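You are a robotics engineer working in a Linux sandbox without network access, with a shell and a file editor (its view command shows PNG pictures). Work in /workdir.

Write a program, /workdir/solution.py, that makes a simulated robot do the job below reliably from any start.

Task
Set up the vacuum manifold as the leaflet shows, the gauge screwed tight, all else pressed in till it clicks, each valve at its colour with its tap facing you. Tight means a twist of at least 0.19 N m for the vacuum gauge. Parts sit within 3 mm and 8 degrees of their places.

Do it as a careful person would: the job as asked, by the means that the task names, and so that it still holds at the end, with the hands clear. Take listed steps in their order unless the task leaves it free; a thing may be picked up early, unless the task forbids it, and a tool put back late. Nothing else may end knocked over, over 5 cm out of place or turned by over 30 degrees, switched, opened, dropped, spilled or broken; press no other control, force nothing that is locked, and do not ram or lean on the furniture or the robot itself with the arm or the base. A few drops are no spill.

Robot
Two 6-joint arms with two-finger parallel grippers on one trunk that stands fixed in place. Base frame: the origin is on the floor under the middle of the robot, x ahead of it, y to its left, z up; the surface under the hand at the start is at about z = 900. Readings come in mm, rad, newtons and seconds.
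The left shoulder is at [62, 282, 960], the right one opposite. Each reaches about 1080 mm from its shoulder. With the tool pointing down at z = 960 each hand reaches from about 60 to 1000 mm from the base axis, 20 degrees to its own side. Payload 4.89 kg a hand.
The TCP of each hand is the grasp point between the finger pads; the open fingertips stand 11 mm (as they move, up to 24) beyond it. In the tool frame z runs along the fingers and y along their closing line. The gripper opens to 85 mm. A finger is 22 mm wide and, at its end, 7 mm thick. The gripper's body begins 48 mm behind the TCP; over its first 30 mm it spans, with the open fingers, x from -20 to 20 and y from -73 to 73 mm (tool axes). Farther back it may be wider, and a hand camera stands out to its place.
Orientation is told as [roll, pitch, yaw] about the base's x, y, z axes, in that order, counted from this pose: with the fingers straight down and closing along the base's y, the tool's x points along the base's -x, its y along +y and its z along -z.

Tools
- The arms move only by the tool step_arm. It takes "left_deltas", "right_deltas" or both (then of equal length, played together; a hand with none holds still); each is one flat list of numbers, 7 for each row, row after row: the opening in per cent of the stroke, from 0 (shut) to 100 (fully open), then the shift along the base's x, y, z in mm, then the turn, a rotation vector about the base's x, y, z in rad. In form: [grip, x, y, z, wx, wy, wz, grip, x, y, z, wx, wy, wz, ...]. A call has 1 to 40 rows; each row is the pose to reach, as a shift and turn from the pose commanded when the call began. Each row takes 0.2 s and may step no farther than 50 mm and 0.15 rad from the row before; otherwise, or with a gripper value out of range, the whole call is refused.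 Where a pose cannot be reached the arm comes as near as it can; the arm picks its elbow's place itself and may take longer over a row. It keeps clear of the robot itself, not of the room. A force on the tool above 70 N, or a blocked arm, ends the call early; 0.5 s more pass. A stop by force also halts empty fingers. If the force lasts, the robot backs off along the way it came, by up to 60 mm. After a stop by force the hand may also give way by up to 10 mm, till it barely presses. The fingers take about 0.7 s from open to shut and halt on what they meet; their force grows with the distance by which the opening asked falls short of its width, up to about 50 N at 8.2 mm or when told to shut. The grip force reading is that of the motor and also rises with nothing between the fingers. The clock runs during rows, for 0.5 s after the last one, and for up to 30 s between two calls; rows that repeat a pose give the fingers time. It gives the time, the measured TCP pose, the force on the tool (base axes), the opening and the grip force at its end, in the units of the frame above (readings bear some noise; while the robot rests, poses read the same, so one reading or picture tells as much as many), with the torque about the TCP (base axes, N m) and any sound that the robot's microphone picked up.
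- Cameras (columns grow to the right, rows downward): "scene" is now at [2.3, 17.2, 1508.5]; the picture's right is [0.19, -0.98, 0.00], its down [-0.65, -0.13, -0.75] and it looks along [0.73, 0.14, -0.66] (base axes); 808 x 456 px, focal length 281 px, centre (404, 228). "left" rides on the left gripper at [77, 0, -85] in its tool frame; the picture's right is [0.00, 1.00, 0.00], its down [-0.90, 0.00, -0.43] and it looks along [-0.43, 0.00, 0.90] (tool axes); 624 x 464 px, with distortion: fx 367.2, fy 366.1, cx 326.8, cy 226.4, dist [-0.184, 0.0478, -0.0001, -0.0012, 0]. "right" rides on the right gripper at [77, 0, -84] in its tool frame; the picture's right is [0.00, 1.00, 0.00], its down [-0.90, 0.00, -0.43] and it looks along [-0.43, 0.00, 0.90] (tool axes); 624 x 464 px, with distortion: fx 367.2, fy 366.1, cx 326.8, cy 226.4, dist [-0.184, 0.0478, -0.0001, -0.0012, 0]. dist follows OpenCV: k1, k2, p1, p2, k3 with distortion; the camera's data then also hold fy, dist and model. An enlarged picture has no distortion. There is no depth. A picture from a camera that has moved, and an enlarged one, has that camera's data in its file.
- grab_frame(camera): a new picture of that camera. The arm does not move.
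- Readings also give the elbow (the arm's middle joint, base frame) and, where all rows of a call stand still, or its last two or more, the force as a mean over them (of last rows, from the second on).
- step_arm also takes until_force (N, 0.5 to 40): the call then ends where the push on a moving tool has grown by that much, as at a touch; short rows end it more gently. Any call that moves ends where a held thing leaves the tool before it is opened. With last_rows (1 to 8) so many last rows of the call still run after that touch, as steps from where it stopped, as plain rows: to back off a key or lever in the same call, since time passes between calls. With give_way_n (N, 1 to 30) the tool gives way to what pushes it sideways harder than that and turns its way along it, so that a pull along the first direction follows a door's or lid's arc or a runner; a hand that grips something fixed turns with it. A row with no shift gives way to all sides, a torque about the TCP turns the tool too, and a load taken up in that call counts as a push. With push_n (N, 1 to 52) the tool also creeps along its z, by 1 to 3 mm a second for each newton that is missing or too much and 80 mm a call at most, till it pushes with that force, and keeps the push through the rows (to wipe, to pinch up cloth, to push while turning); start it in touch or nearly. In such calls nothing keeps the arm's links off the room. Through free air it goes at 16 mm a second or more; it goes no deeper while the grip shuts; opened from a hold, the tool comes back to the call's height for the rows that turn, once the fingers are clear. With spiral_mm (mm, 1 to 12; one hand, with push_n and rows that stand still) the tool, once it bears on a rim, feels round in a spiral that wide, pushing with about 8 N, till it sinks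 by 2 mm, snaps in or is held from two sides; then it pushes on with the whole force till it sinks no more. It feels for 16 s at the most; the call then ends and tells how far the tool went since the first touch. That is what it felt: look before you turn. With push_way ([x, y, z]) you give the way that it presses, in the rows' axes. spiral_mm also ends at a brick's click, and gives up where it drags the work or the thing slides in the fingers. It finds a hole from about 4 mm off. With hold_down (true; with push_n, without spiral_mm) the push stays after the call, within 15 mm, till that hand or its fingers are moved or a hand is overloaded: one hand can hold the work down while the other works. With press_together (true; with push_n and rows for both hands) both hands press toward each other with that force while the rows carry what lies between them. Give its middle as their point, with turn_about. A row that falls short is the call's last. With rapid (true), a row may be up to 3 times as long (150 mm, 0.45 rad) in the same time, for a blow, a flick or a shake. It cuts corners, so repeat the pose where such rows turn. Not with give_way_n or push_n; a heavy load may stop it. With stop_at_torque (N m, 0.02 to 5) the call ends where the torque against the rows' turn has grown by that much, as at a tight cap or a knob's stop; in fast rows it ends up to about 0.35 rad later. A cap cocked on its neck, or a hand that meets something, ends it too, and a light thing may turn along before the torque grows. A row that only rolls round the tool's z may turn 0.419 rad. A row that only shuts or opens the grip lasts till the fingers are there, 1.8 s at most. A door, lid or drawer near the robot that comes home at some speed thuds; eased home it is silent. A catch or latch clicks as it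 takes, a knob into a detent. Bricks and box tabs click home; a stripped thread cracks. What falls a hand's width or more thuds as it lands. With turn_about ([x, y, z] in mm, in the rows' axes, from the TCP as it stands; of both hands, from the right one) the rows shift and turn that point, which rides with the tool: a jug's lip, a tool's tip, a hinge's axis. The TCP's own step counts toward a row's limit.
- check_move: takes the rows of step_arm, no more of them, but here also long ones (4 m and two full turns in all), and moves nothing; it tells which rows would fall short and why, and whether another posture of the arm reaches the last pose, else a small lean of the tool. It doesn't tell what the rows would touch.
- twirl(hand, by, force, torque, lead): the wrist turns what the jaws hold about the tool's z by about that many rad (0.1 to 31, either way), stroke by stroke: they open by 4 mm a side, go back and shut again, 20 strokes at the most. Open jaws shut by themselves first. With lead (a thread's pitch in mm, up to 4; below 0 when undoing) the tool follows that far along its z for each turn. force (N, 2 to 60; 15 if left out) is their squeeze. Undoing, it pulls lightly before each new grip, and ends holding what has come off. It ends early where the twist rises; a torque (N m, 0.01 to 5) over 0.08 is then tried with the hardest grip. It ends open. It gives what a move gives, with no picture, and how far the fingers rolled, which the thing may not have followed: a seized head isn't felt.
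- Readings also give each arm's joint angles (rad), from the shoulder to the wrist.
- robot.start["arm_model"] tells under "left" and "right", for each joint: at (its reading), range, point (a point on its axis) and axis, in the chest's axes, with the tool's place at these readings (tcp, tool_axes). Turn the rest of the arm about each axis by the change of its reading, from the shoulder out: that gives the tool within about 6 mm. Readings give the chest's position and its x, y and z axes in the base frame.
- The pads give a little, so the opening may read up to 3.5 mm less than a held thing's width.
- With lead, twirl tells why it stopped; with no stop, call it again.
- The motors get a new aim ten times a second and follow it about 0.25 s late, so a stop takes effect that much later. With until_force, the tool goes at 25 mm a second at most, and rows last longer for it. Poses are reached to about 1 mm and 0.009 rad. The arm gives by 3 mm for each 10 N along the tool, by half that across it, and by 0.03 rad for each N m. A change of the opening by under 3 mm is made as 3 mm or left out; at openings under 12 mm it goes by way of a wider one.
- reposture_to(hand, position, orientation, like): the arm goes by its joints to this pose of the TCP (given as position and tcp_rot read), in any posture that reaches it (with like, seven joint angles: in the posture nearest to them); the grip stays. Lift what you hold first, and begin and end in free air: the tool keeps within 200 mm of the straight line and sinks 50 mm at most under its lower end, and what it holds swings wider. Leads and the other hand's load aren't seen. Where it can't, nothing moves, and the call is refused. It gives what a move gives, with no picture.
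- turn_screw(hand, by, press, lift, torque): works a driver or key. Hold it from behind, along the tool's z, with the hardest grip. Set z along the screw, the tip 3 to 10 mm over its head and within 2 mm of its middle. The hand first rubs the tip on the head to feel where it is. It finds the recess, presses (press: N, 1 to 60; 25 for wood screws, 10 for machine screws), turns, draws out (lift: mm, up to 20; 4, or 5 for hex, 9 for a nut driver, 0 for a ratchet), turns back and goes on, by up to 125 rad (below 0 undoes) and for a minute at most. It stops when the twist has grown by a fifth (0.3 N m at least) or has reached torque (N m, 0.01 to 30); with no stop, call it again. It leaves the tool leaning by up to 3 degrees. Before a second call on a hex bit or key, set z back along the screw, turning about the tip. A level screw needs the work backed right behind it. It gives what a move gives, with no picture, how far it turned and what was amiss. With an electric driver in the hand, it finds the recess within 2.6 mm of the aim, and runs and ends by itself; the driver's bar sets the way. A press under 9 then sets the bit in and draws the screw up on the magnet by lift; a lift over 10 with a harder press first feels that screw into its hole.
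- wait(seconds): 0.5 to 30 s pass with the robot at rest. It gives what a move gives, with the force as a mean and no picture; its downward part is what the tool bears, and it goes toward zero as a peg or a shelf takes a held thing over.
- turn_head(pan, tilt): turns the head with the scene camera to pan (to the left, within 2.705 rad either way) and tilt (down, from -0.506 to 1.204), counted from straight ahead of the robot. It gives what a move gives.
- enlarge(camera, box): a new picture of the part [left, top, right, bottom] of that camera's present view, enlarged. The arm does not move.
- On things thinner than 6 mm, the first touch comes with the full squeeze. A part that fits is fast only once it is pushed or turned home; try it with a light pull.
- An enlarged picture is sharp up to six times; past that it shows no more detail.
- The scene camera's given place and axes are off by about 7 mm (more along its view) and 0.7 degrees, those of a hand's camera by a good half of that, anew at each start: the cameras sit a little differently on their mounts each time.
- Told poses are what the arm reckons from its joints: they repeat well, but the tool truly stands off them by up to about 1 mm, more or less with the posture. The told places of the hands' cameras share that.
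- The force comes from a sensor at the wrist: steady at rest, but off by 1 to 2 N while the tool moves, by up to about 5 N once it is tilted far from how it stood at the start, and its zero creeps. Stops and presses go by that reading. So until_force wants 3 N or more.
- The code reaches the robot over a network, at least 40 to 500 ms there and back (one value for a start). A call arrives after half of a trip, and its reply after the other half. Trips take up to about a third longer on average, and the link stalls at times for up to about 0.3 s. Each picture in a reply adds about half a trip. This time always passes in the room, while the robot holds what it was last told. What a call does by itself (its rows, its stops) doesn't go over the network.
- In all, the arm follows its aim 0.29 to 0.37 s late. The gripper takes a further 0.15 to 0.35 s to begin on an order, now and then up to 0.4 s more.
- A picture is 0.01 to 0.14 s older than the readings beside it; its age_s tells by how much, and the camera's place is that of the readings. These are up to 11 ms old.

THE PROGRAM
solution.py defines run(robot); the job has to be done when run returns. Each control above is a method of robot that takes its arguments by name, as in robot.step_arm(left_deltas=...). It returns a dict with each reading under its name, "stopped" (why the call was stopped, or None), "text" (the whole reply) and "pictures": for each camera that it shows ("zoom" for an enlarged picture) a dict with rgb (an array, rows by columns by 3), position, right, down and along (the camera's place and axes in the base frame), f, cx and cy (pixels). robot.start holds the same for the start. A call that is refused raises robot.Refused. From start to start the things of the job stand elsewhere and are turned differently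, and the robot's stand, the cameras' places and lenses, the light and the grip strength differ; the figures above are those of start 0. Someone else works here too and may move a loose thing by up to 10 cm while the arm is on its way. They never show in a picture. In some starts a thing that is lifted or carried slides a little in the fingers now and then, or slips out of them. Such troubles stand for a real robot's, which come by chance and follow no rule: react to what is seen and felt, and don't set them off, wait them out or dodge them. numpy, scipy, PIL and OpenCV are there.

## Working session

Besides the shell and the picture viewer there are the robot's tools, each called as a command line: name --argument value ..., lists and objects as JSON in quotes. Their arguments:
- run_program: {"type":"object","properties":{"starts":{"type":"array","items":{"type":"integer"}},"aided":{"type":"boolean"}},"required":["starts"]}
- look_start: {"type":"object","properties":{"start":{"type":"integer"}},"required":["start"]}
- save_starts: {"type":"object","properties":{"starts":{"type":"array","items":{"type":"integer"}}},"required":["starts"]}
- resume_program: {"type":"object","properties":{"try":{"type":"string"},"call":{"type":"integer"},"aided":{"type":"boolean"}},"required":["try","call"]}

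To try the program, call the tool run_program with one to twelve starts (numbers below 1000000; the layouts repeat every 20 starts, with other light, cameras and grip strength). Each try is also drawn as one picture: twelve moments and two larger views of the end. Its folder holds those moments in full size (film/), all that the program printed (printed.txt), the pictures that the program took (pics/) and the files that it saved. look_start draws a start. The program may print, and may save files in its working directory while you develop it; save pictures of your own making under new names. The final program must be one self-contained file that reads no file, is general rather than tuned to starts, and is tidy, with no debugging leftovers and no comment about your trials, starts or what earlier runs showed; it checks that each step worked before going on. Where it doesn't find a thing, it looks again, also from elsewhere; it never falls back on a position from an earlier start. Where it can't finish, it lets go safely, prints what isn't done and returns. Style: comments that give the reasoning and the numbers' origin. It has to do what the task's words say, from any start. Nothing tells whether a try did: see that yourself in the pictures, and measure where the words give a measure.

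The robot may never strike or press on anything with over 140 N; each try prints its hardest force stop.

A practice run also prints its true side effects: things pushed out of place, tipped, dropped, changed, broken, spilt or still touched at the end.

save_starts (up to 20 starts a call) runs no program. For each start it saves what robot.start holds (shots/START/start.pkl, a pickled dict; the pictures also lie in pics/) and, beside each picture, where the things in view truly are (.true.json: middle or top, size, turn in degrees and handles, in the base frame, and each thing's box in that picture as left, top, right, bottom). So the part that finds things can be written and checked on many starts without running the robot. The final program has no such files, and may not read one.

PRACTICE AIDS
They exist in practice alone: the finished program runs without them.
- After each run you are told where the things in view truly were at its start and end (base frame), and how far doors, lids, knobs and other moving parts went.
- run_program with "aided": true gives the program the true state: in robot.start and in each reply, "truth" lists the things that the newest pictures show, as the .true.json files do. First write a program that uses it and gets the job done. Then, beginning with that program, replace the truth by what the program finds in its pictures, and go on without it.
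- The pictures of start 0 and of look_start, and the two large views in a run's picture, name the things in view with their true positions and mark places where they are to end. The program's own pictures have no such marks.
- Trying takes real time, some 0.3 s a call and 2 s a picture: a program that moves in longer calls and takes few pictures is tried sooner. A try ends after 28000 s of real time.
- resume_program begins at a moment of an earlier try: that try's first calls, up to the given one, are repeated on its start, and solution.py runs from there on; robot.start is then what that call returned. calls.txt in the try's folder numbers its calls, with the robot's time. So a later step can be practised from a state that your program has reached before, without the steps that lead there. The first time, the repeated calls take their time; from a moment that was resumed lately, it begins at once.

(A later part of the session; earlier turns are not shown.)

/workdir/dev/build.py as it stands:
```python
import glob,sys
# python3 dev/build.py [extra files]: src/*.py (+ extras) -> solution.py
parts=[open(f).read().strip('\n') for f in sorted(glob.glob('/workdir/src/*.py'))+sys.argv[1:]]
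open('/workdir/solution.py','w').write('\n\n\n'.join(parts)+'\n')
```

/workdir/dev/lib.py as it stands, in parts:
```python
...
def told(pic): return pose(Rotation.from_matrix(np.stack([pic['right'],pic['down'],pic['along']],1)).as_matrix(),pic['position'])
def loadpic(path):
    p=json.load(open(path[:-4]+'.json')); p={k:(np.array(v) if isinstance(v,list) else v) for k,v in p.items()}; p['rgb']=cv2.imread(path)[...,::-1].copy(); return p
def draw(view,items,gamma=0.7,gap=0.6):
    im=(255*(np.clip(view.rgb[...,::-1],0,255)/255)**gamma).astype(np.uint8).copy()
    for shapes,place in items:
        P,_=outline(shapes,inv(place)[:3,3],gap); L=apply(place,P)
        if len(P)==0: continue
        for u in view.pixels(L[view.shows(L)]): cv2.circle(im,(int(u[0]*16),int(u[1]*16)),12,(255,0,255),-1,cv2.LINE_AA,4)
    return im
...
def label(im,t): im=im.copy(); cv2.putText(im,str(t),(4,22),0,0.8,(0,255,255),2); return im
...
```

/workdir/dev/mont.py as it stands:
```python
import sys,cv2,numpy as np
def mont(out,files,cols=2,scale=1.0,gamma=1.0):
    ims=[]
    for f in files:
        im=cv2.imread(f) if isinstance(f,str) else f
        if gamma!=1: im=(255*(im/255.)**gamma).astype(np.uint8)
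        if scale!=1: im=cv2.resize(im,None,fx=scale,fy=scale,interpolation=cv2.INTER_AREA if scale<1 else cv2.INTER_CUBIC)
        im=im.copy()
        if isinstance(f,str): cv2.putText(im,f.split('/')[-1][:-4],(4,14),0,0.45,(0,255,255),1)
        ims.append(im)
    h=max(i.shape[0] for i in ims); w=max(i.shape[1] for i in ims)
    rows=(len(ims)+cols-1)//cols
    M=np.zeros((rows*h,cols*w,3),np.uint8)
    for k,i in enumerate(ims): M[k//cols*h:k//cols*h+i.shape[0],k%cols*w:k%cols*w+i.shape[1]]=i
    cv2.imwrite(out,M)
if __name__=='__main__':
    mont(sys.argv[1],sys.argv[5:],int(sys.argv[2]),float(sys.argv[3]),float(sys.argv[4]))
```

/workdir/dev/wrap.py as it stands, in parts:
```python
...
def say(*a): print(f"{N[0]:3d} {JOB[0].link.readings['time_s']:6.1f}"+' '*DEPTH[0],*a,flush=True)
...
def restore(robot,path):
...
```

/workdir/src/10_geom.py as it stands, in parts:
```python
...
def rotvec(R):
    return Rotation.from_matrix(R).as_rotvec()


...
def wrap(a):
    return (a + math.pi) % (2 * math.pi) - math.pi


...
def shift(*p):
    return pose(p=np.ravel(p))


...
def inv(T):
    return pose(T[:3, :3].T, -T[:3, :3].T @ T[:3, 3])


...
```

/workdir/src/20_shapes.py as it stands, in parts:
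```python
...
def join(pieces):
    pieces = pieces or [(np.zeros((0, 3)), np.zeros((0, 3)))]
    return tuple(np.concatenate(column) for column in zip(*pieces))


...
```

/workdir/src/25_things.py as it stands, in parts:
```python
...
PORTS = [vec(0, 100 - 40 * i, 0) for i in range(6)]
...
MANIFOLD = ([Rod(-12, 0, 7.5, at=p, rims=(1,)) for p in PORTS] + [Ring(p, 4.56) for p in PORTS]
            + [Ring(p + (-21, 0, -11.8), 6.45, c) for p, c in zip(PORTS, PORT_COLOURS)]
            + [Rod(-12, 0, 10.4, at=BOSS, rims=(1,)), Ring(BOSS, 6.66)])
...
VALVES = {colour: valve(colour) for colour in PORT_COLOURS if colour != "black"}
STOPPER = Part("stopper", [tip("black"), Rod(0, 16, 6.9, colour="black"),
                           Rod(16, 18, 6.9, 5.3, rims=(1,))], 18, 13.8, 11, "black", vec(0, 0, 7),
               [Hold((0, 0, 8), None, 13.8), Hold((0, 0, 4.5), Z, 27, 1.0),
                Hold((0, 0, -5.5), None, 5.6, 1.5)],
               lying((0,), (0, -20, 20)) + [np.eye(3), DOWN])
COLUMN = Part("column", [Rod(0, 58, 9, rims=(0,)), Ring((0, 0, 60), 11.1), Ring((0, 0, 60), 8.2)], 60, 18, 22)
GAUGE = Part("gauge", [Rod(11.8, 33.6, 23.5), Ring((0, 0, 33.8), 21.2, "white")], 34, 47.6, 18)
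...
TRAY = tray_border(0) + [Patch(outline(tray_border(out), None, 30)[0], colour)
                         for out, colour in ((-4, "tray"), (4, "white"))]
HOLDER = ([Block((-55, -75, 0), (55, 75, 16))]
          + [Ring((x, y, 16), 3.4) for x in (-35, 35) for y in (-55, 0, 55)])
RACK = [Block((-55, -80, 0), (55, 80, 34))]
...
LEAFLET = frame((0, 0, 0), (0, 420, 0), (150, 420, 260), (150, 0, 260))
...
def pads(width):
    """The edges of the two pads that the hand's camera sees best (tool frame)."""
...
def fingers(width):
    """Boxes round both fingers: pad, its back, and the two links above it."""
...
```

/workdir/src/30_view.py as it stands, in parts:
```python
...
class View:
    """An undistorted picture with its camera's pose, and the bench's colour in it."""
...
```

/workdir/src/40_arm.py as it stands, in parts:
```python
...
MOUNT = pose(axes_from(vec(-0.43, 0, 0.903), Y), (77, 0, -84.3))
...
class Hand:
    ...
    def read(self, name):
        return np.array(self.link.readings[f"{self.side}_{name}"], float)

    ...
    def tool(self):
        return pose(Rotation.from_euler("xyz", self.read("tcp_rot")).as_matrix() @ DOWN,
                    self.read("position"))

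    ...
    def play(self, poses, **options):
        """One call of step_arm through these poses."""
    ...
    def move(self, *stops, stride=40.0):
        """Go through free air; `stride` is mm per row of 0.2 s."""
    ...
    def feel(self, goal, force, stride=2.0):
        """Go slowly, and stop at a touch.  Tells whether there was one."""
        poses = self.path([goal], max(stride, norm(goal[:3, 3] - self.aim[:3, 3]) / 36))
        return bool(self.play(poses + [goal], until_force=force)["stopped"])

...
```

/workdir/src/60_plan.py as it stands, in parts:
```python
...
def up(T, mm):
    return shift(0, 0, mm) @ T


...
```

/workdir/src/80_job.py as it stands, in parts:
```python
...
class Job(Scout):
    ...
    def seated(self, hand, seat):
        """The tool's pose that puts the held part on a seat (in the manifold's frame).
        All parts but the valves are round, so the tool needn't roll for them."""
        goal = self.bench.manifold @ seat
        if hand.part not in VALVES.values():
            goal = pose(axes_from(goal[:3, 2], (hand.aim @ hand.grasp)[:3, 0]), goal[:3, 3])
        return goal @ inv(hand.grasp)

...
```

```bash
cd /workdir && head -40 runs/012_start0/printed.txt | cut -c1-170; ls runs/012_start0/pics | grep png | tr '\n' ' '; cat > dev/ov.py <<'E'
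# python3 dev/ov.py RUN n1 n2 ... [raw]: pictures of a run with the fits drawn in -> v/a.png
exec(open('/workdir/dev/lib.py').read())
SH={p.name:p.shapes for p in [*VALVES.values(),STOPPER,COLUMN,GAUGE]}; SH.update(manifold=MANIFOLD,tray=TRAY,holder=HOLDER,rack=RACK,leaflet=LEAFLET)
def load(run):
    d=glob.glob(f'/workdir/runs/{run}*')[0]; return d,pickle.load(open(d+'/dbg.pkl','rb'))
def view_of(d,D,n):
    e=[e for e in D['views'] if e['n']==n][0]; v=View(loadpic(f'{d}/pics/{n:03d}_zoom.png'),e['camera'],e['white']); v.tool=e['tool']; v.screens=[(e['tool'],fingers(e['width']))]; v.e=e; return v
def sheet(ims,cols=3,w=560):
    ims=[cv2.resize(i,(w,int(w*.735)),interpolation=cv2.INTER_AREA) for i in ims]; cols=min(cols,len(ims))
    while len(ims)%cols: ims.append(ims[0]*0)
    cv2.imwrite('/workdir/v/a.png',np.vstack([np.hstack(ims[i:i+cols]) for i in range(0,len(ims),cols)]))
if __name__=='__main__' and len(sys.argv)>1:
    ims=[]; raw='raw' in sys.argv
    for a in sys.argv[1:]:
        if a=='raw': continue
        if not a.isdigit() or len(a)==3 and a[0]=='0': d,D=load(a); continue
        n=int(a); v=view_of(d,D,n); best={}
        for f in D['fits']:
            if f['n']==n and f['name'] and f['score']>best.get(f['name'],{'score':0})['score']: best[f['name']]=f
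        ims.append(label(draw(v,[] if raw else [(SH[k],inv(f['camera'])@f['T']) for k,f in best.items()],gap=1.0 if v.f>600 else 3),f"{n} "+' '.join(f"{k[:3]}{f['score']:.2f}" for k,f in best.items())))
    sheet(ims,3 if len(ims)!=4 else 2,560 if len(ims)>4 else 640)
E
python3 dev/ov.py 012 31 49 54 62 64 73 74 57 44 2>&1 | tail -3
```

```text
  0    0.0 [649.04  95.16 906.1 ]
  0    0.0 set_up right
  5    8.3    cal 0.94 [3.62 4.28 1.72] [ 0.19 -0.   -0.19] [0. 0. 0.]
  5    8.3  find_manifold right
  9   15.6     fit locate manifold 0.75 [610.73 145.42 963.75] d [-0.11 -0.13  0.26] [0. 0. 0.]
 11   20.8    cal 0.74 [3.81 4.04 1.77] [ 0.06 -0.1  -0.19] [611.25 144.98 964.15]
 11   20.8 find_rack
 14   24.9    fit locate rack 0.73 [ 657.62 -190.53  903.09] d [ 0.04 -0.03 -0.25] [0.  0.  0.1]
 14   24.9 set_up left
 18   32.5    cal 0.88 [ 0.47  4.72 -5.86] [0.14 0.01 0.17] [0. 0. 0.]
 18   32.5  find_manifold left
 22   39.9     fit locate manifold 0.61 [609.91 145.13 962.93] d [ 0.02 -0.21  0.48] [0.1 0.  0.1]
 24   44.6    cal 0.62 [ 0.32  3.98 -5.8 ] [-0.28  0.08  0.14] [611.49 145.25 963.72]
 24   44.6 find_leaflet
 28   52.5   leaflet (array([777.02, 560.16, 897.06]), 17.9)
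 28   52.5 find_holder
 31   56.8    fit locate holder 0.80 [657.63 410.28 903.6 ] d [-0.03 -0.08  0.24] [0.1 0.4 0.1]
 32   56.8    spot 0.77 red[664 303 911]t91
 32   56.8    spot 0.13 sto[653 303 912]t75
 32   56.8    spot 0.14 sto[668 316 912]t66
 33   56.8    spot 0.70 yel[623 465 931]t0
 33   56.8    spot 0.69 sto[635 515 911]t89
 33   56.8    spot 0.27 sto[609 463 908]t7
 34   56.8    spot 0.71 gre[693 465 931]t1
 34   56.8    spot 0.25 sto[686 473 908]t4
 34   56.8    spot 0.00 sto[635 515 911]t88
 35   56.8    spot 0.71 blu[559 354 911]t92
 35   56.8    spot 0.29 blu[548 358 915]t3
 36   56.8    spot 0.09 sto[574 226 917]t34
 36   56.8    spot 0.24 sto[609 248 966]t174
 36   56.8    spot 0.23 sto[609 209 966]t175
 37   56.8    spot 0.58 sto[710  74 911]t90
 38   56.8    spot 0.24 blu[561 354 915]t2
 38   56.8    spot 0.19 blu[564 352 915]t5
 39   56.8    spot 0.69 yel[623 465 931]t1
 39   56.8    spot 0.69 sto[635 515 911]t89
 39   56.8    spot 0.27 sto[607 471 913]t59
 40   56.8    spot 0.76 red[664 303 911]t91
 40   56.8    spot 0.15 sto[653 304 915]t115
 40   56.8    spot 0.22 sto[666 315 913]t62
000_left.png 000_right.png 000_scene.png 004_zoom.png 006_zoom.png 010_zoom.png 011_zoom.png 014_zoom.png 017_zoom.png 018_zoom.png 020_zoom.png 023_zoom.png 027_zoom.png 028_zoom.png 031_zoom.png 034_zoom.png 036_zoom.png 039_zoom.png 040_zoom.png 041_zoom.png 042_zoom.png 044_zoom.png 045_zoom.png 047_zoom.png 048_zoom.png 050_zoom.png 051_zoom.png 053_zoom.png 054_zoom.png 055_zoom.png 058_zoom.png 064_zoom.png 071_zoom.png 075_zoom.png 082_zoom.png 084_zoom.png 096_zoom.png 097_zoom.png                                                       ~~~~~~~^^^^^^^^^^^^^^^^^^^^^^^^^^^^^^
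  File "<string>", line 8, in loadpic
FileNotFoundError: [Errno 2] No such file or directory: '/workdir/runs/012_start0/pics/049_zoom.json'
```

View /workdir/runs/012_start0/film.png

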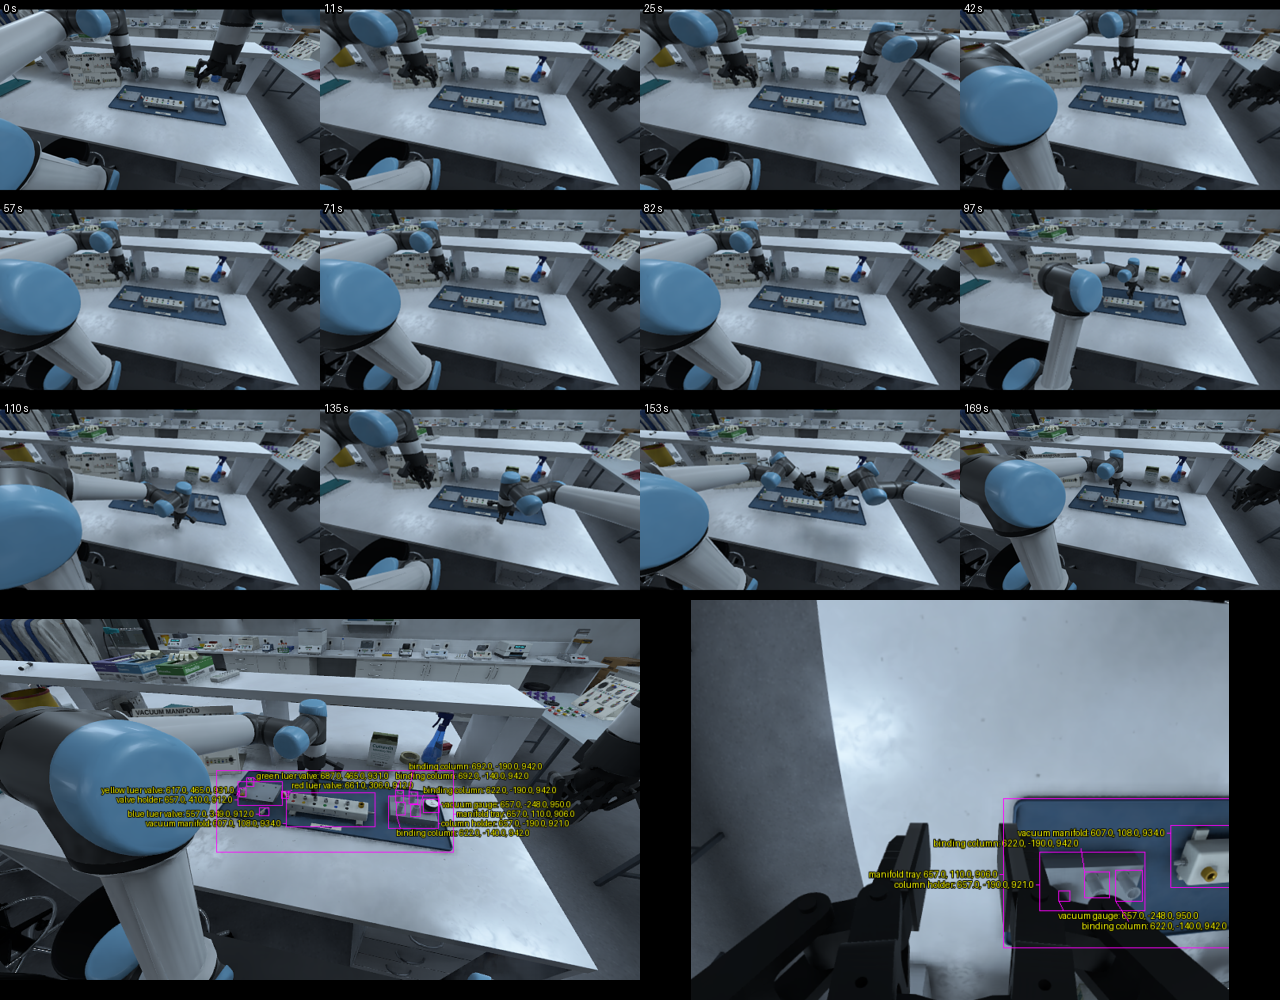

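```bash
cd /workdir && python3 - <<'E'
s=open('dev/ov.py').read()
s=s.replace("""e=[e for e in D['views'] if e['n']==n][0]; v=View(loadpic(f'{d}/pics/{n:03d}_zoom.png')""","""k=[e['n'] for e in D['views']].index(n); e=D['views'][k]; v=View(loadpic(sorted(glob.glob(f'{d}/pics/*_zoom.png'))[k-len(D['views'])])""")
open('dev/ov.py','w').write(s)
E
python3 dev/ov.py 012 28 49 54 62 64 73 74 57 36 2>&1 | tail -3; tail -5 runs/012_start0/calls.txt | cut -c1-150
```

```text
71 161.6 s step_arm
72 164.6 s step_arm
73 165.1 s enlarge
74 165.8 s enlarge
75 168.3 s step_arm
```

View /workdir/v/a.png

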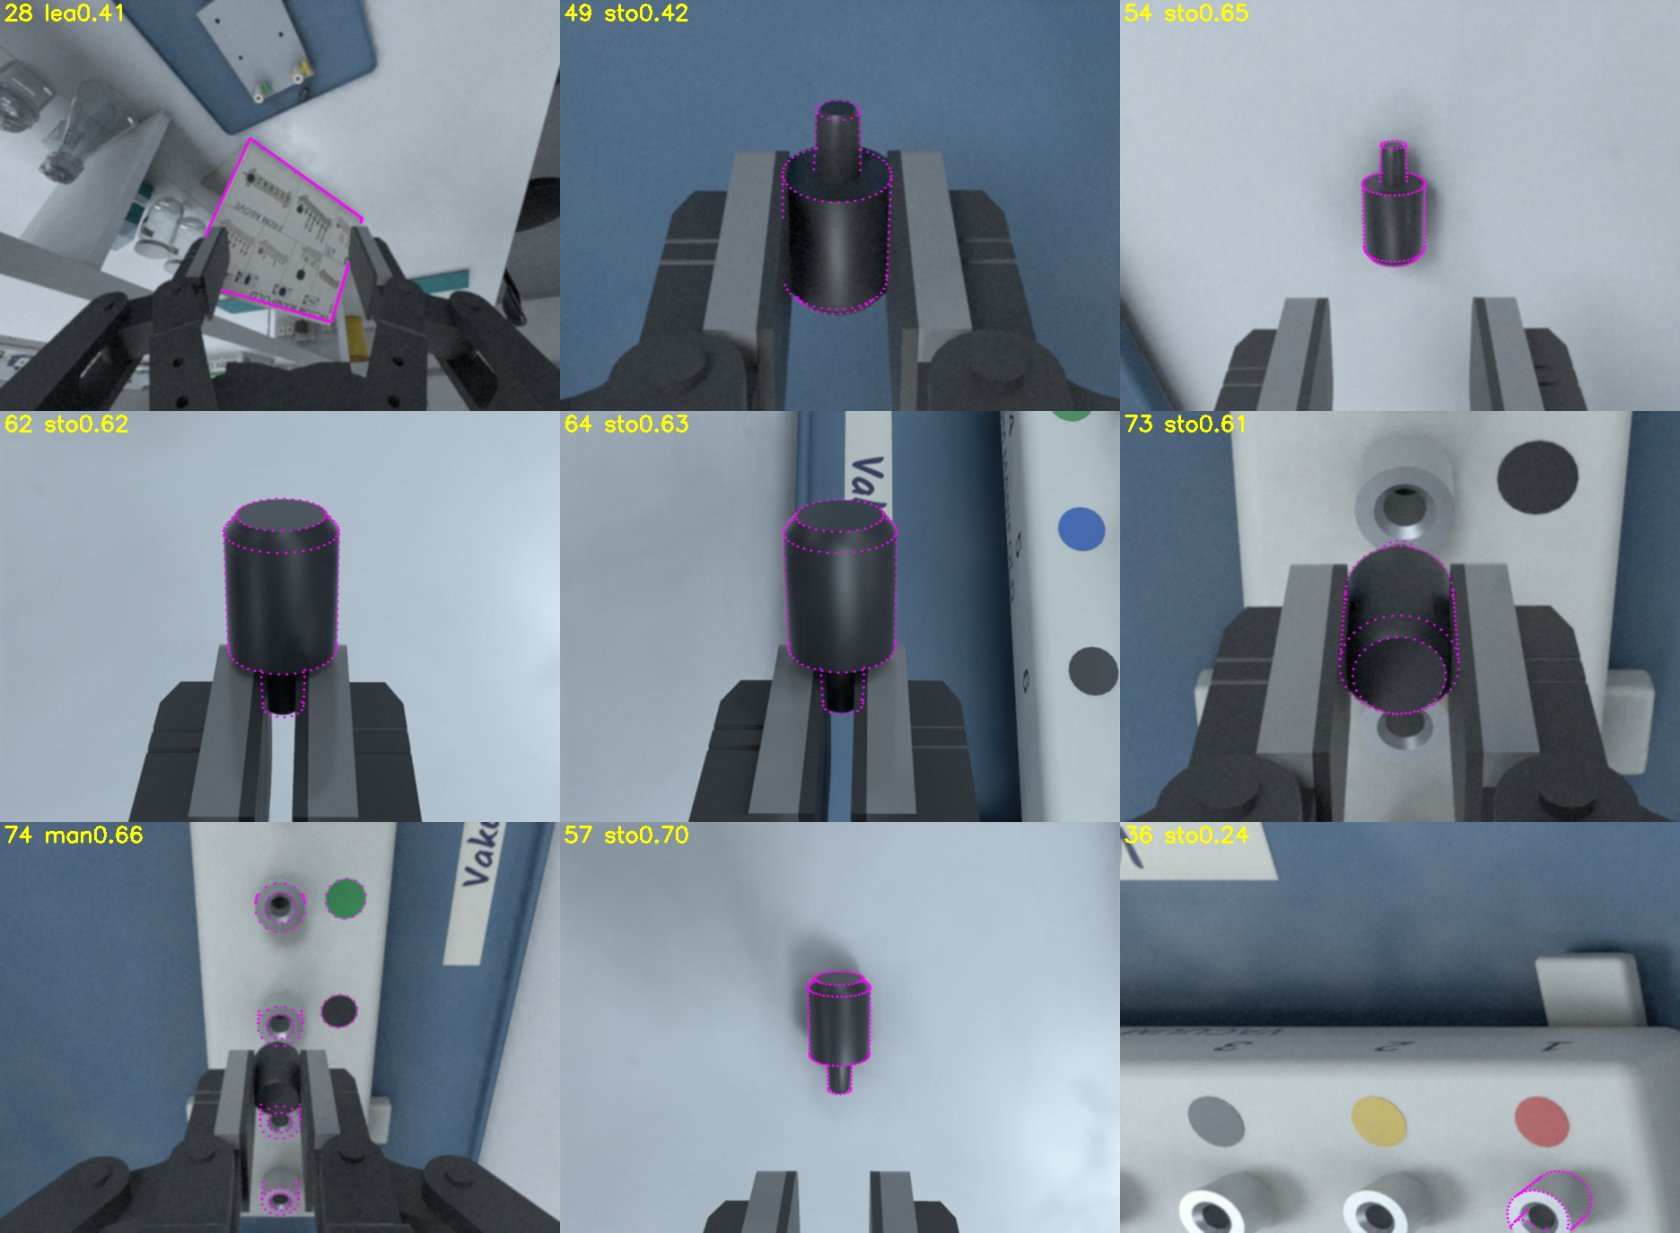

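```bash
cd /workdir
cat > dev/x2.py <<'E'
def main(robot):
    j=restore(robot,'/workdir/runs/012_start0/s2.pkl'); h=j.left; seat=shift(PORTS[2]); home=j.seated(h,seat)
    say('home',home[:3,3],'now',h.tool[:3,3])
    for dx,dy in ((0,0),(1,0),(-1,0),(0,1),(0,-1),(2,0),(-2,0),(0,2),(0,-2),(0,0)):
        H=shift(dx,dy,0)@home
        h.move(up(H,12),stride=3); p0=h.tool[:3,3]-home[:3,3]
        t=h.feel(up(H,3),5,1.0)
        say((dx,dy),'from',p0,'touch',t,h.tool[:3,3]-home[:3,3],h.read('wrist_force'))
        h.move(up(h.aim,12-(h.aim[2,3]-home[2,3])),stride=3)
    h.move(up(home,12),stride=3)
    for d in np.arange(10,-22,-1.5):
        r=h.play([up(home,d)]*2); say(d,h.tool[:3,3]-home[:3,3],h.read('wrist_force'),h.width)
        if 'snap' in r['text']: break
E
python3 dev/build.py dev/wrap.py dev/x2.py
```

```text
(no output)
```

resume_program --try "012_start0" --call 75

```text
start 0: the program ran to its end; ended at 255 s after 45 calls; force stops 0; side effects: vac stopper2 is still touched; picture: runs/013_start0/film.png
truly, at the start (base frame, mm): vacuum gauge middle [657.0, -248.0, 950.0], turned -90.0 degrees; luer stopper middle [635.0, 515.0, 911.0], turned 25.0 degrees; luer stopper middle [709.0, 73.0, 911.0], turned -106.0 degrees; red luer valve middle [661.0, 306.0, 912.0], turned -45.0 degrees; yellow luer valve middle [617.0, 465.0, 931.0], turned -90.0 degrees; green luer valve middle [687.0, 465.0, 931.0], turned -90.0 degrees; blue luer valve middle [557.0, 349.0, 912.0], turned 72.0 degrees; binding column middle [622.0, -140.0, 942.0], turned -90.0 degrees; binding column middle [622.0, -190.0, 942.0], turned -90.0 degrees; binding column middle [692.0, -140.0, 942.0], turned -90.0 degrees; binding column middle [692.0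, -190.0, 942.0], turned -90.0 degrees; vacuum manifold middle [607.0, 108.0, 934.0], turned -90.0 degrees; valve holder middle [657.0, 410.0, 912.0], turned -90.0 degrees; manifold tray middle [657.0, 110.0, 906.0], turned -90.0 degrees
truly, at the end (base frame, mm): vacuum gauge middle [657.0, -248.0, 950.0], turned -90.0 degrees; luer stopper middle [636.0, 513.0, 911.0], turned -60.0 degrees; red luer valve middle [661.0, 306.0, 912.0], turned -45.0 degrees; yellow luer valve middle [618.0, 465.0, 931.0], turned -90.0 degrees; green luer valve middle [688.0, 465.0, 931.0], turned -90.0 degrees; blue luer valve middle [557.0, 349.0, 912.0], turned 72.0 degrees; binding column middle [622.0, -140.0, 942.0], turned -90.0 degrees; binding column middle [622.0, -190.0, 942.0], turned -90.0 degrees; binding column middle [692.0, -140.0, 942.0], turned -90.0 degrees; binding column middle [692.0, -190.0, 942.0], turned -90.0 degrees; vacuum manifold middle [607.0, 108.0, 934.0], turned -90.0 degrees; manifold tray middle [657.0, 110.0, 906.0], turned -90.0 degrees; valve holder middle [657.0, 410.0, 912.0], turned -90.0 degrees; column holder middle [657.0, -190.0, 921.0], turned -90.0 degrees; conical flask middle [965.0, 375.0, 987.0], turned 95.0 degrees; beaker middle [1035.0, 285.0, 946.0], turned 89.0 degrees
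truly, parts that move: rear unit fourth drawer slides from 0 (shut) to 300 (open) mm: 0 at the start, 0 to 0 on the way, 0 at the end
63] touch True [ 0.55 -0.82  4.43] [-1.  -1.8  0.6]
 83  186.7 (-1, 0) from [-0.75 -0.02 12.43] touch False [-0.15 -0.82  3.33] [ 0.  -1.8  0.8]
 86  192.6   . step_arm left stopped in row 6 (left hand): the force on the tool changed by as much as was asked; the c [] [611.2, 167.4, 1004.0] [-1.0, -1.2, 1.8]
 86  192.6 (0, 1) from [ 0.45  1.08 12.23] touch True [0.25 0.88 9.43] [-1.  -1.2  1.8]
 89  199.1 (0, -1) from [-0.35 -1.02 12.33] touch False [ 0.05 -1.02  3.63] [ 0.1 -0.8  0.7]
 92  205.3   . step_arm left stopped in row 6 (left hand): the force on the tool changed by as much as was asked; the c [] [613.0, 166.8, 1004.6] [-0.1, -1.0, 1.2]
 92  205.3 (2, 0) from [ 2.15  0.48 12.03] touch True [ 2.05  0.28 10.03] [-0.1 -1.   1.2]
 95  211.3   . step_arm left stopped in row 7 (left hand): the force on the tool changed by as much as was asked; the c [] [609.5, 165.8, 1003.9] [0.2, -1.5, 1.4]
 95  211.3 (-2, 0) from [-2.15 -0.52 12.33] touch True [-1.45 -0.72  9.33] [ 0.2 -1.5  1.4]
 98  217.0   . step_arm left stopped in row 5 (left hand): the force on the tool changed by as much as was asked; the c [] [610.1, 169.1, 1005.0] [-0.1, -1.2, 2.0]
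 98  217.0 (0, 2) from [-0.65  2.68 12.43] touch True [-0.85  2.58 10.43] [-0.1 -1.2  2. ]
101  223.1   . step_arm left stopped in row 7 (left hand): the force on the tool changed by as much as was asked; the c [] [611.1, 165.3, 1002.1] [0.1, -0.3, 1.0]
101  223.1 (0, -2) from [ 0.05 -1.72 12.23] touch True [ 0.15 -1.22  7.53] [ 0.1 -0.3  1. ]
104  229.9 (0, 0) from [ 0.15 -1.32 12.63] touch False [ 0.25 -0.62  4.13] [-0.2 -1.1  1. ]
107  235.2 10.0 [-0.15 -0.62 10.23] [ 0.6 -0.4 -0.1] 13.5
108  236.7 8.5 [ 0.15 -0.62  9.23] [ 0.7 -0.6 -0.1] 13.5
109  238.2 7.0 [ 0.15 -0.62  7.13] [ 0.4 -0.3  0.7] 13.5
110  239.7 5.5 [-0.05 -0.62  6.13] [ 0.  -0.8  0.5] 13.5
111  241.4 4.0 [ 0.15 -0.72  4.43] [ 0.2 -1.3  0.7] 13.5
112  242.9 2.5 [ 0.05 -0.42  3.33] [-0.1 -1.5  0.8] 13.5
113  244.4 1.0 [ 0.35 -0.72  2.63] [ 0.  -1.1  3.6] 13.5
114  245.9 -0.5 [ 0.45 -0.82  2.63] [-0.8 -1.2  6.6] 13.5
115  247.4 -2.0 [ 0.15 -1.02  2.53] [ 0.8 -0.8  8.9] 13.5
116  248.8 -3.5 [ 0.55 -1.12  2.53] [-1.5 -0.8 11.3] 13.5
117  250.5 -5.0 [ 0.25 -1.22  2.43] [ 0.1 -0.8 15.4] 13.5
118  252.0 -6.5 [ 0.45 -1.22  2.43] [-2.3 -0.1 17.4] 13.5
119  253.4 -8.0 [ 0.45 -1.22  2.33] [-3.6  0.3 21.7] 13.5
120  255.0   . step_arm left  ['heard: snap'] [611.0, 165.5, 996.0] [-4.4, 0.5, 22.7]
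120  255.0 -9.5 [ 0.05 -1.02  1.43] [-4.4  0.5 22.7] 13.5
cpu 1
```

```bash
cd /workdir && cat > /tmp/t6.py <<'E'
import sys; sys.argv=sys.argv[:1]
exec(open('/workdir/dev/ov.py').read())
d,D=load('012'); ims=[]
P=sorted(glob.glob(f'{d}/pics/*_zoom.png'))
for e,p in list(zip(D['views'],P)):
    if e['n'] in (22,24,44,49,54,57,62,64,73,74): m=inv(e['tool'])@told(loadpic(p)); print(e['n'],e['side'],m[:3,3],np.degrees(rotvec(MOUNT[:3,:3].T@m[:3,:3])))
v=view_of(d,D,73); f=[f for f in D['fits'] if f['n']==73][0]
for T in (f['guess'],f['T']):
    im=draw(v,[(STOPPER.shapes,inv(v.camera)@T),(pads(v.e['width']),inv(v.camera)@v.tool)] ,gamma=0.5,gap=1.0)
    v.screens=[]; im=draw(v,[(STOPPER.shapes,inv(v.camera)@T),(pads(v.e['width']),inv(v.camera)@v.tool)] ,gamma=0.5,gap=1.0)
    ims.append(cv2.resize(im[90:400,170:450],None,fx=2.6,fy=2.6,interpolation=cv2.INTER_CUBIC))
cv2.imwrite('v/a.png',np.hstack(ims))
E
python3 /tmp/t6.py
```

```text
22 left [ 77.2   0.7 -84.1] [ 0.05 -0.05 -0.12]
24 left [ 77.2   0.3 -84.1] [ 0.03 -0.06 -0.12]
44 left [ 76.67   0.18 -84.15] [-0.    0.09 -0.06]
49 left [ 76.47   0.1  -84.3 ] [ 0.11  0.13 -0.03]
54 left [ 76.4   -0.09 -84.1 ] [ 0.12  0.11 -0.03]
57 right [ 75.89   0.88 -84.8 ] [-0.16  0.05 -0.13]
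62 right [ 75.79   1.08 -84.4 ] [-0.13 -0.04 -0.17]
64 right [ 75.79   0.41 -85.68] [-0.1  -0.11 -0.03]
73 left [ 76.8    0.08 -84.2 ] [ 0.04  0.1  -0.02]
74 left [ 76.8    0.08 -84.1 ] [ 0.04  0.1  -0.03]
```

View /workdir/v/a.png

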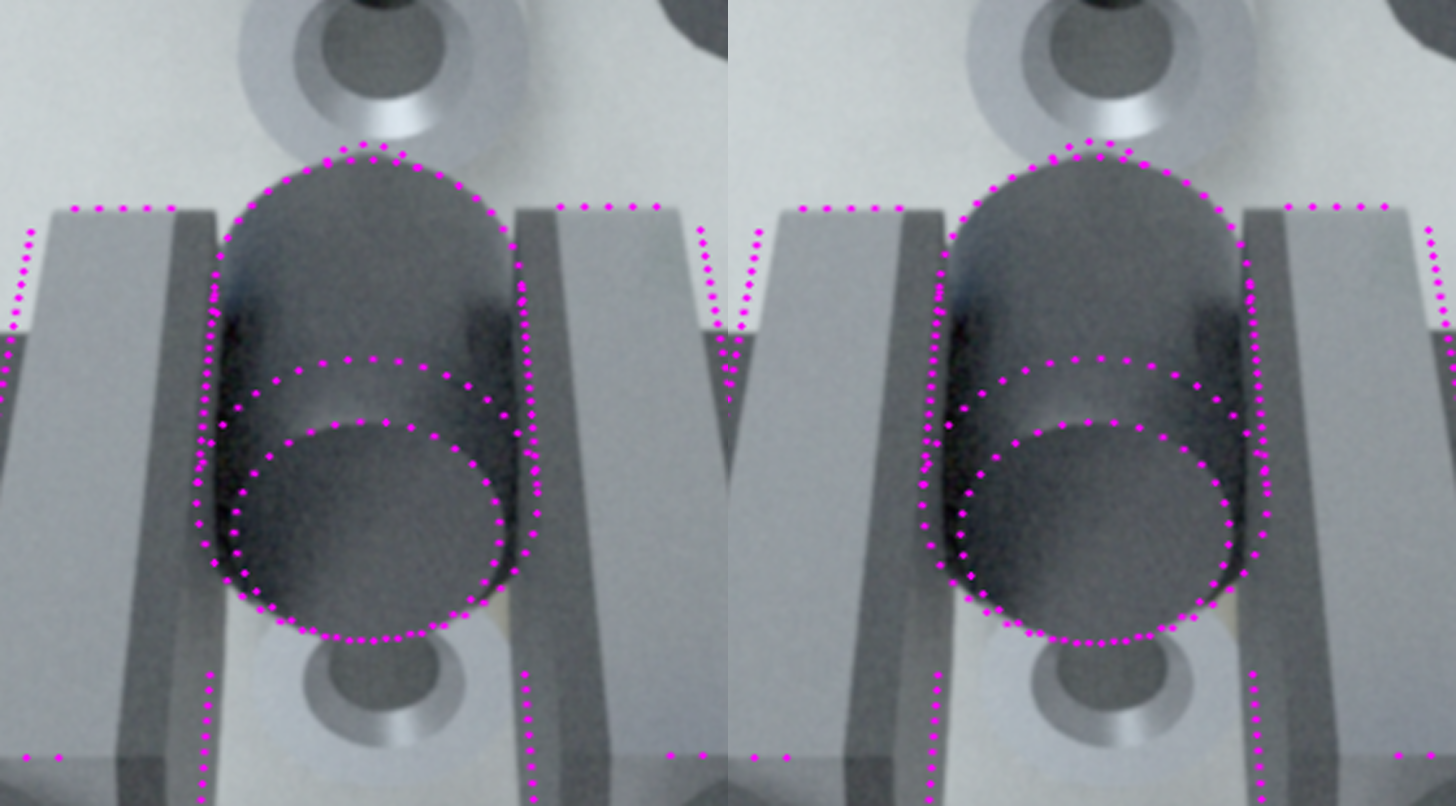

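```bash
cd /workdir && grep -h -i "twirl\|roll\|twist" runs/00[56]_start0/printed.txt | cut -c1-420 | head -8; grep -n "twirl" dev/e*.py | cut -c1-220
```

```text
t=58.5 right p=[611.0, -4.2, 1005.4] rot=[0.0, -0.004, -0.002] F=[0.1, -0.1, 0.0] T=[0.02, 0.02, 0.0] w=70.5 gf=0.0 fingers rolled: 6.283 strokes: 4
['stopped', 'text', 'time_s', 'left_position', 'left_tcp_rot', 'left_wrist_force', 'left_mean force', 'left_torque', 'left_gripper_width', 'left_gripper_force', 'left_joint angles', 'left_elbow', 'right_position', 'right_tcp_rot', 'right_wrist_force', 'right_mean force', 'right_torque', 'right_gripper_width', 'right_gripper_force', 'right_joint angles', 'right_elbow', 'chest position', 'chest axes', 'head pan, tilt',
t=90.3 right p=[610.7, -3.8, 1004.0] rot=[-0.009, -0.009, 0.002] F=[-0.1, 0.4, -0.5] T=[-0.07, -0.02, 0.0] w=70.5 gf=0.0 fingers rolled: 6.283 strokes: 4
twirl STOPPED the twist at the wrist rose to the torque asked for
t=133.0 right p=[610.9, -3.7, 1004.0] rot=[-0.021, -0.009, 0.124] F=[0.2, -0.5, -0.3] T=[0.07, 0.04, 0.01] w=70.5 gf=0.1 fingers rolled: 5.428 strokes: 5 stopped: the twist at the wrist rose to the torque asked for
dev/e4.py:22:        r=b.call('twirl',hand=h,by=6.28,force=20,torque=0.25,lead=1.0); b.note(r,h); 
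```

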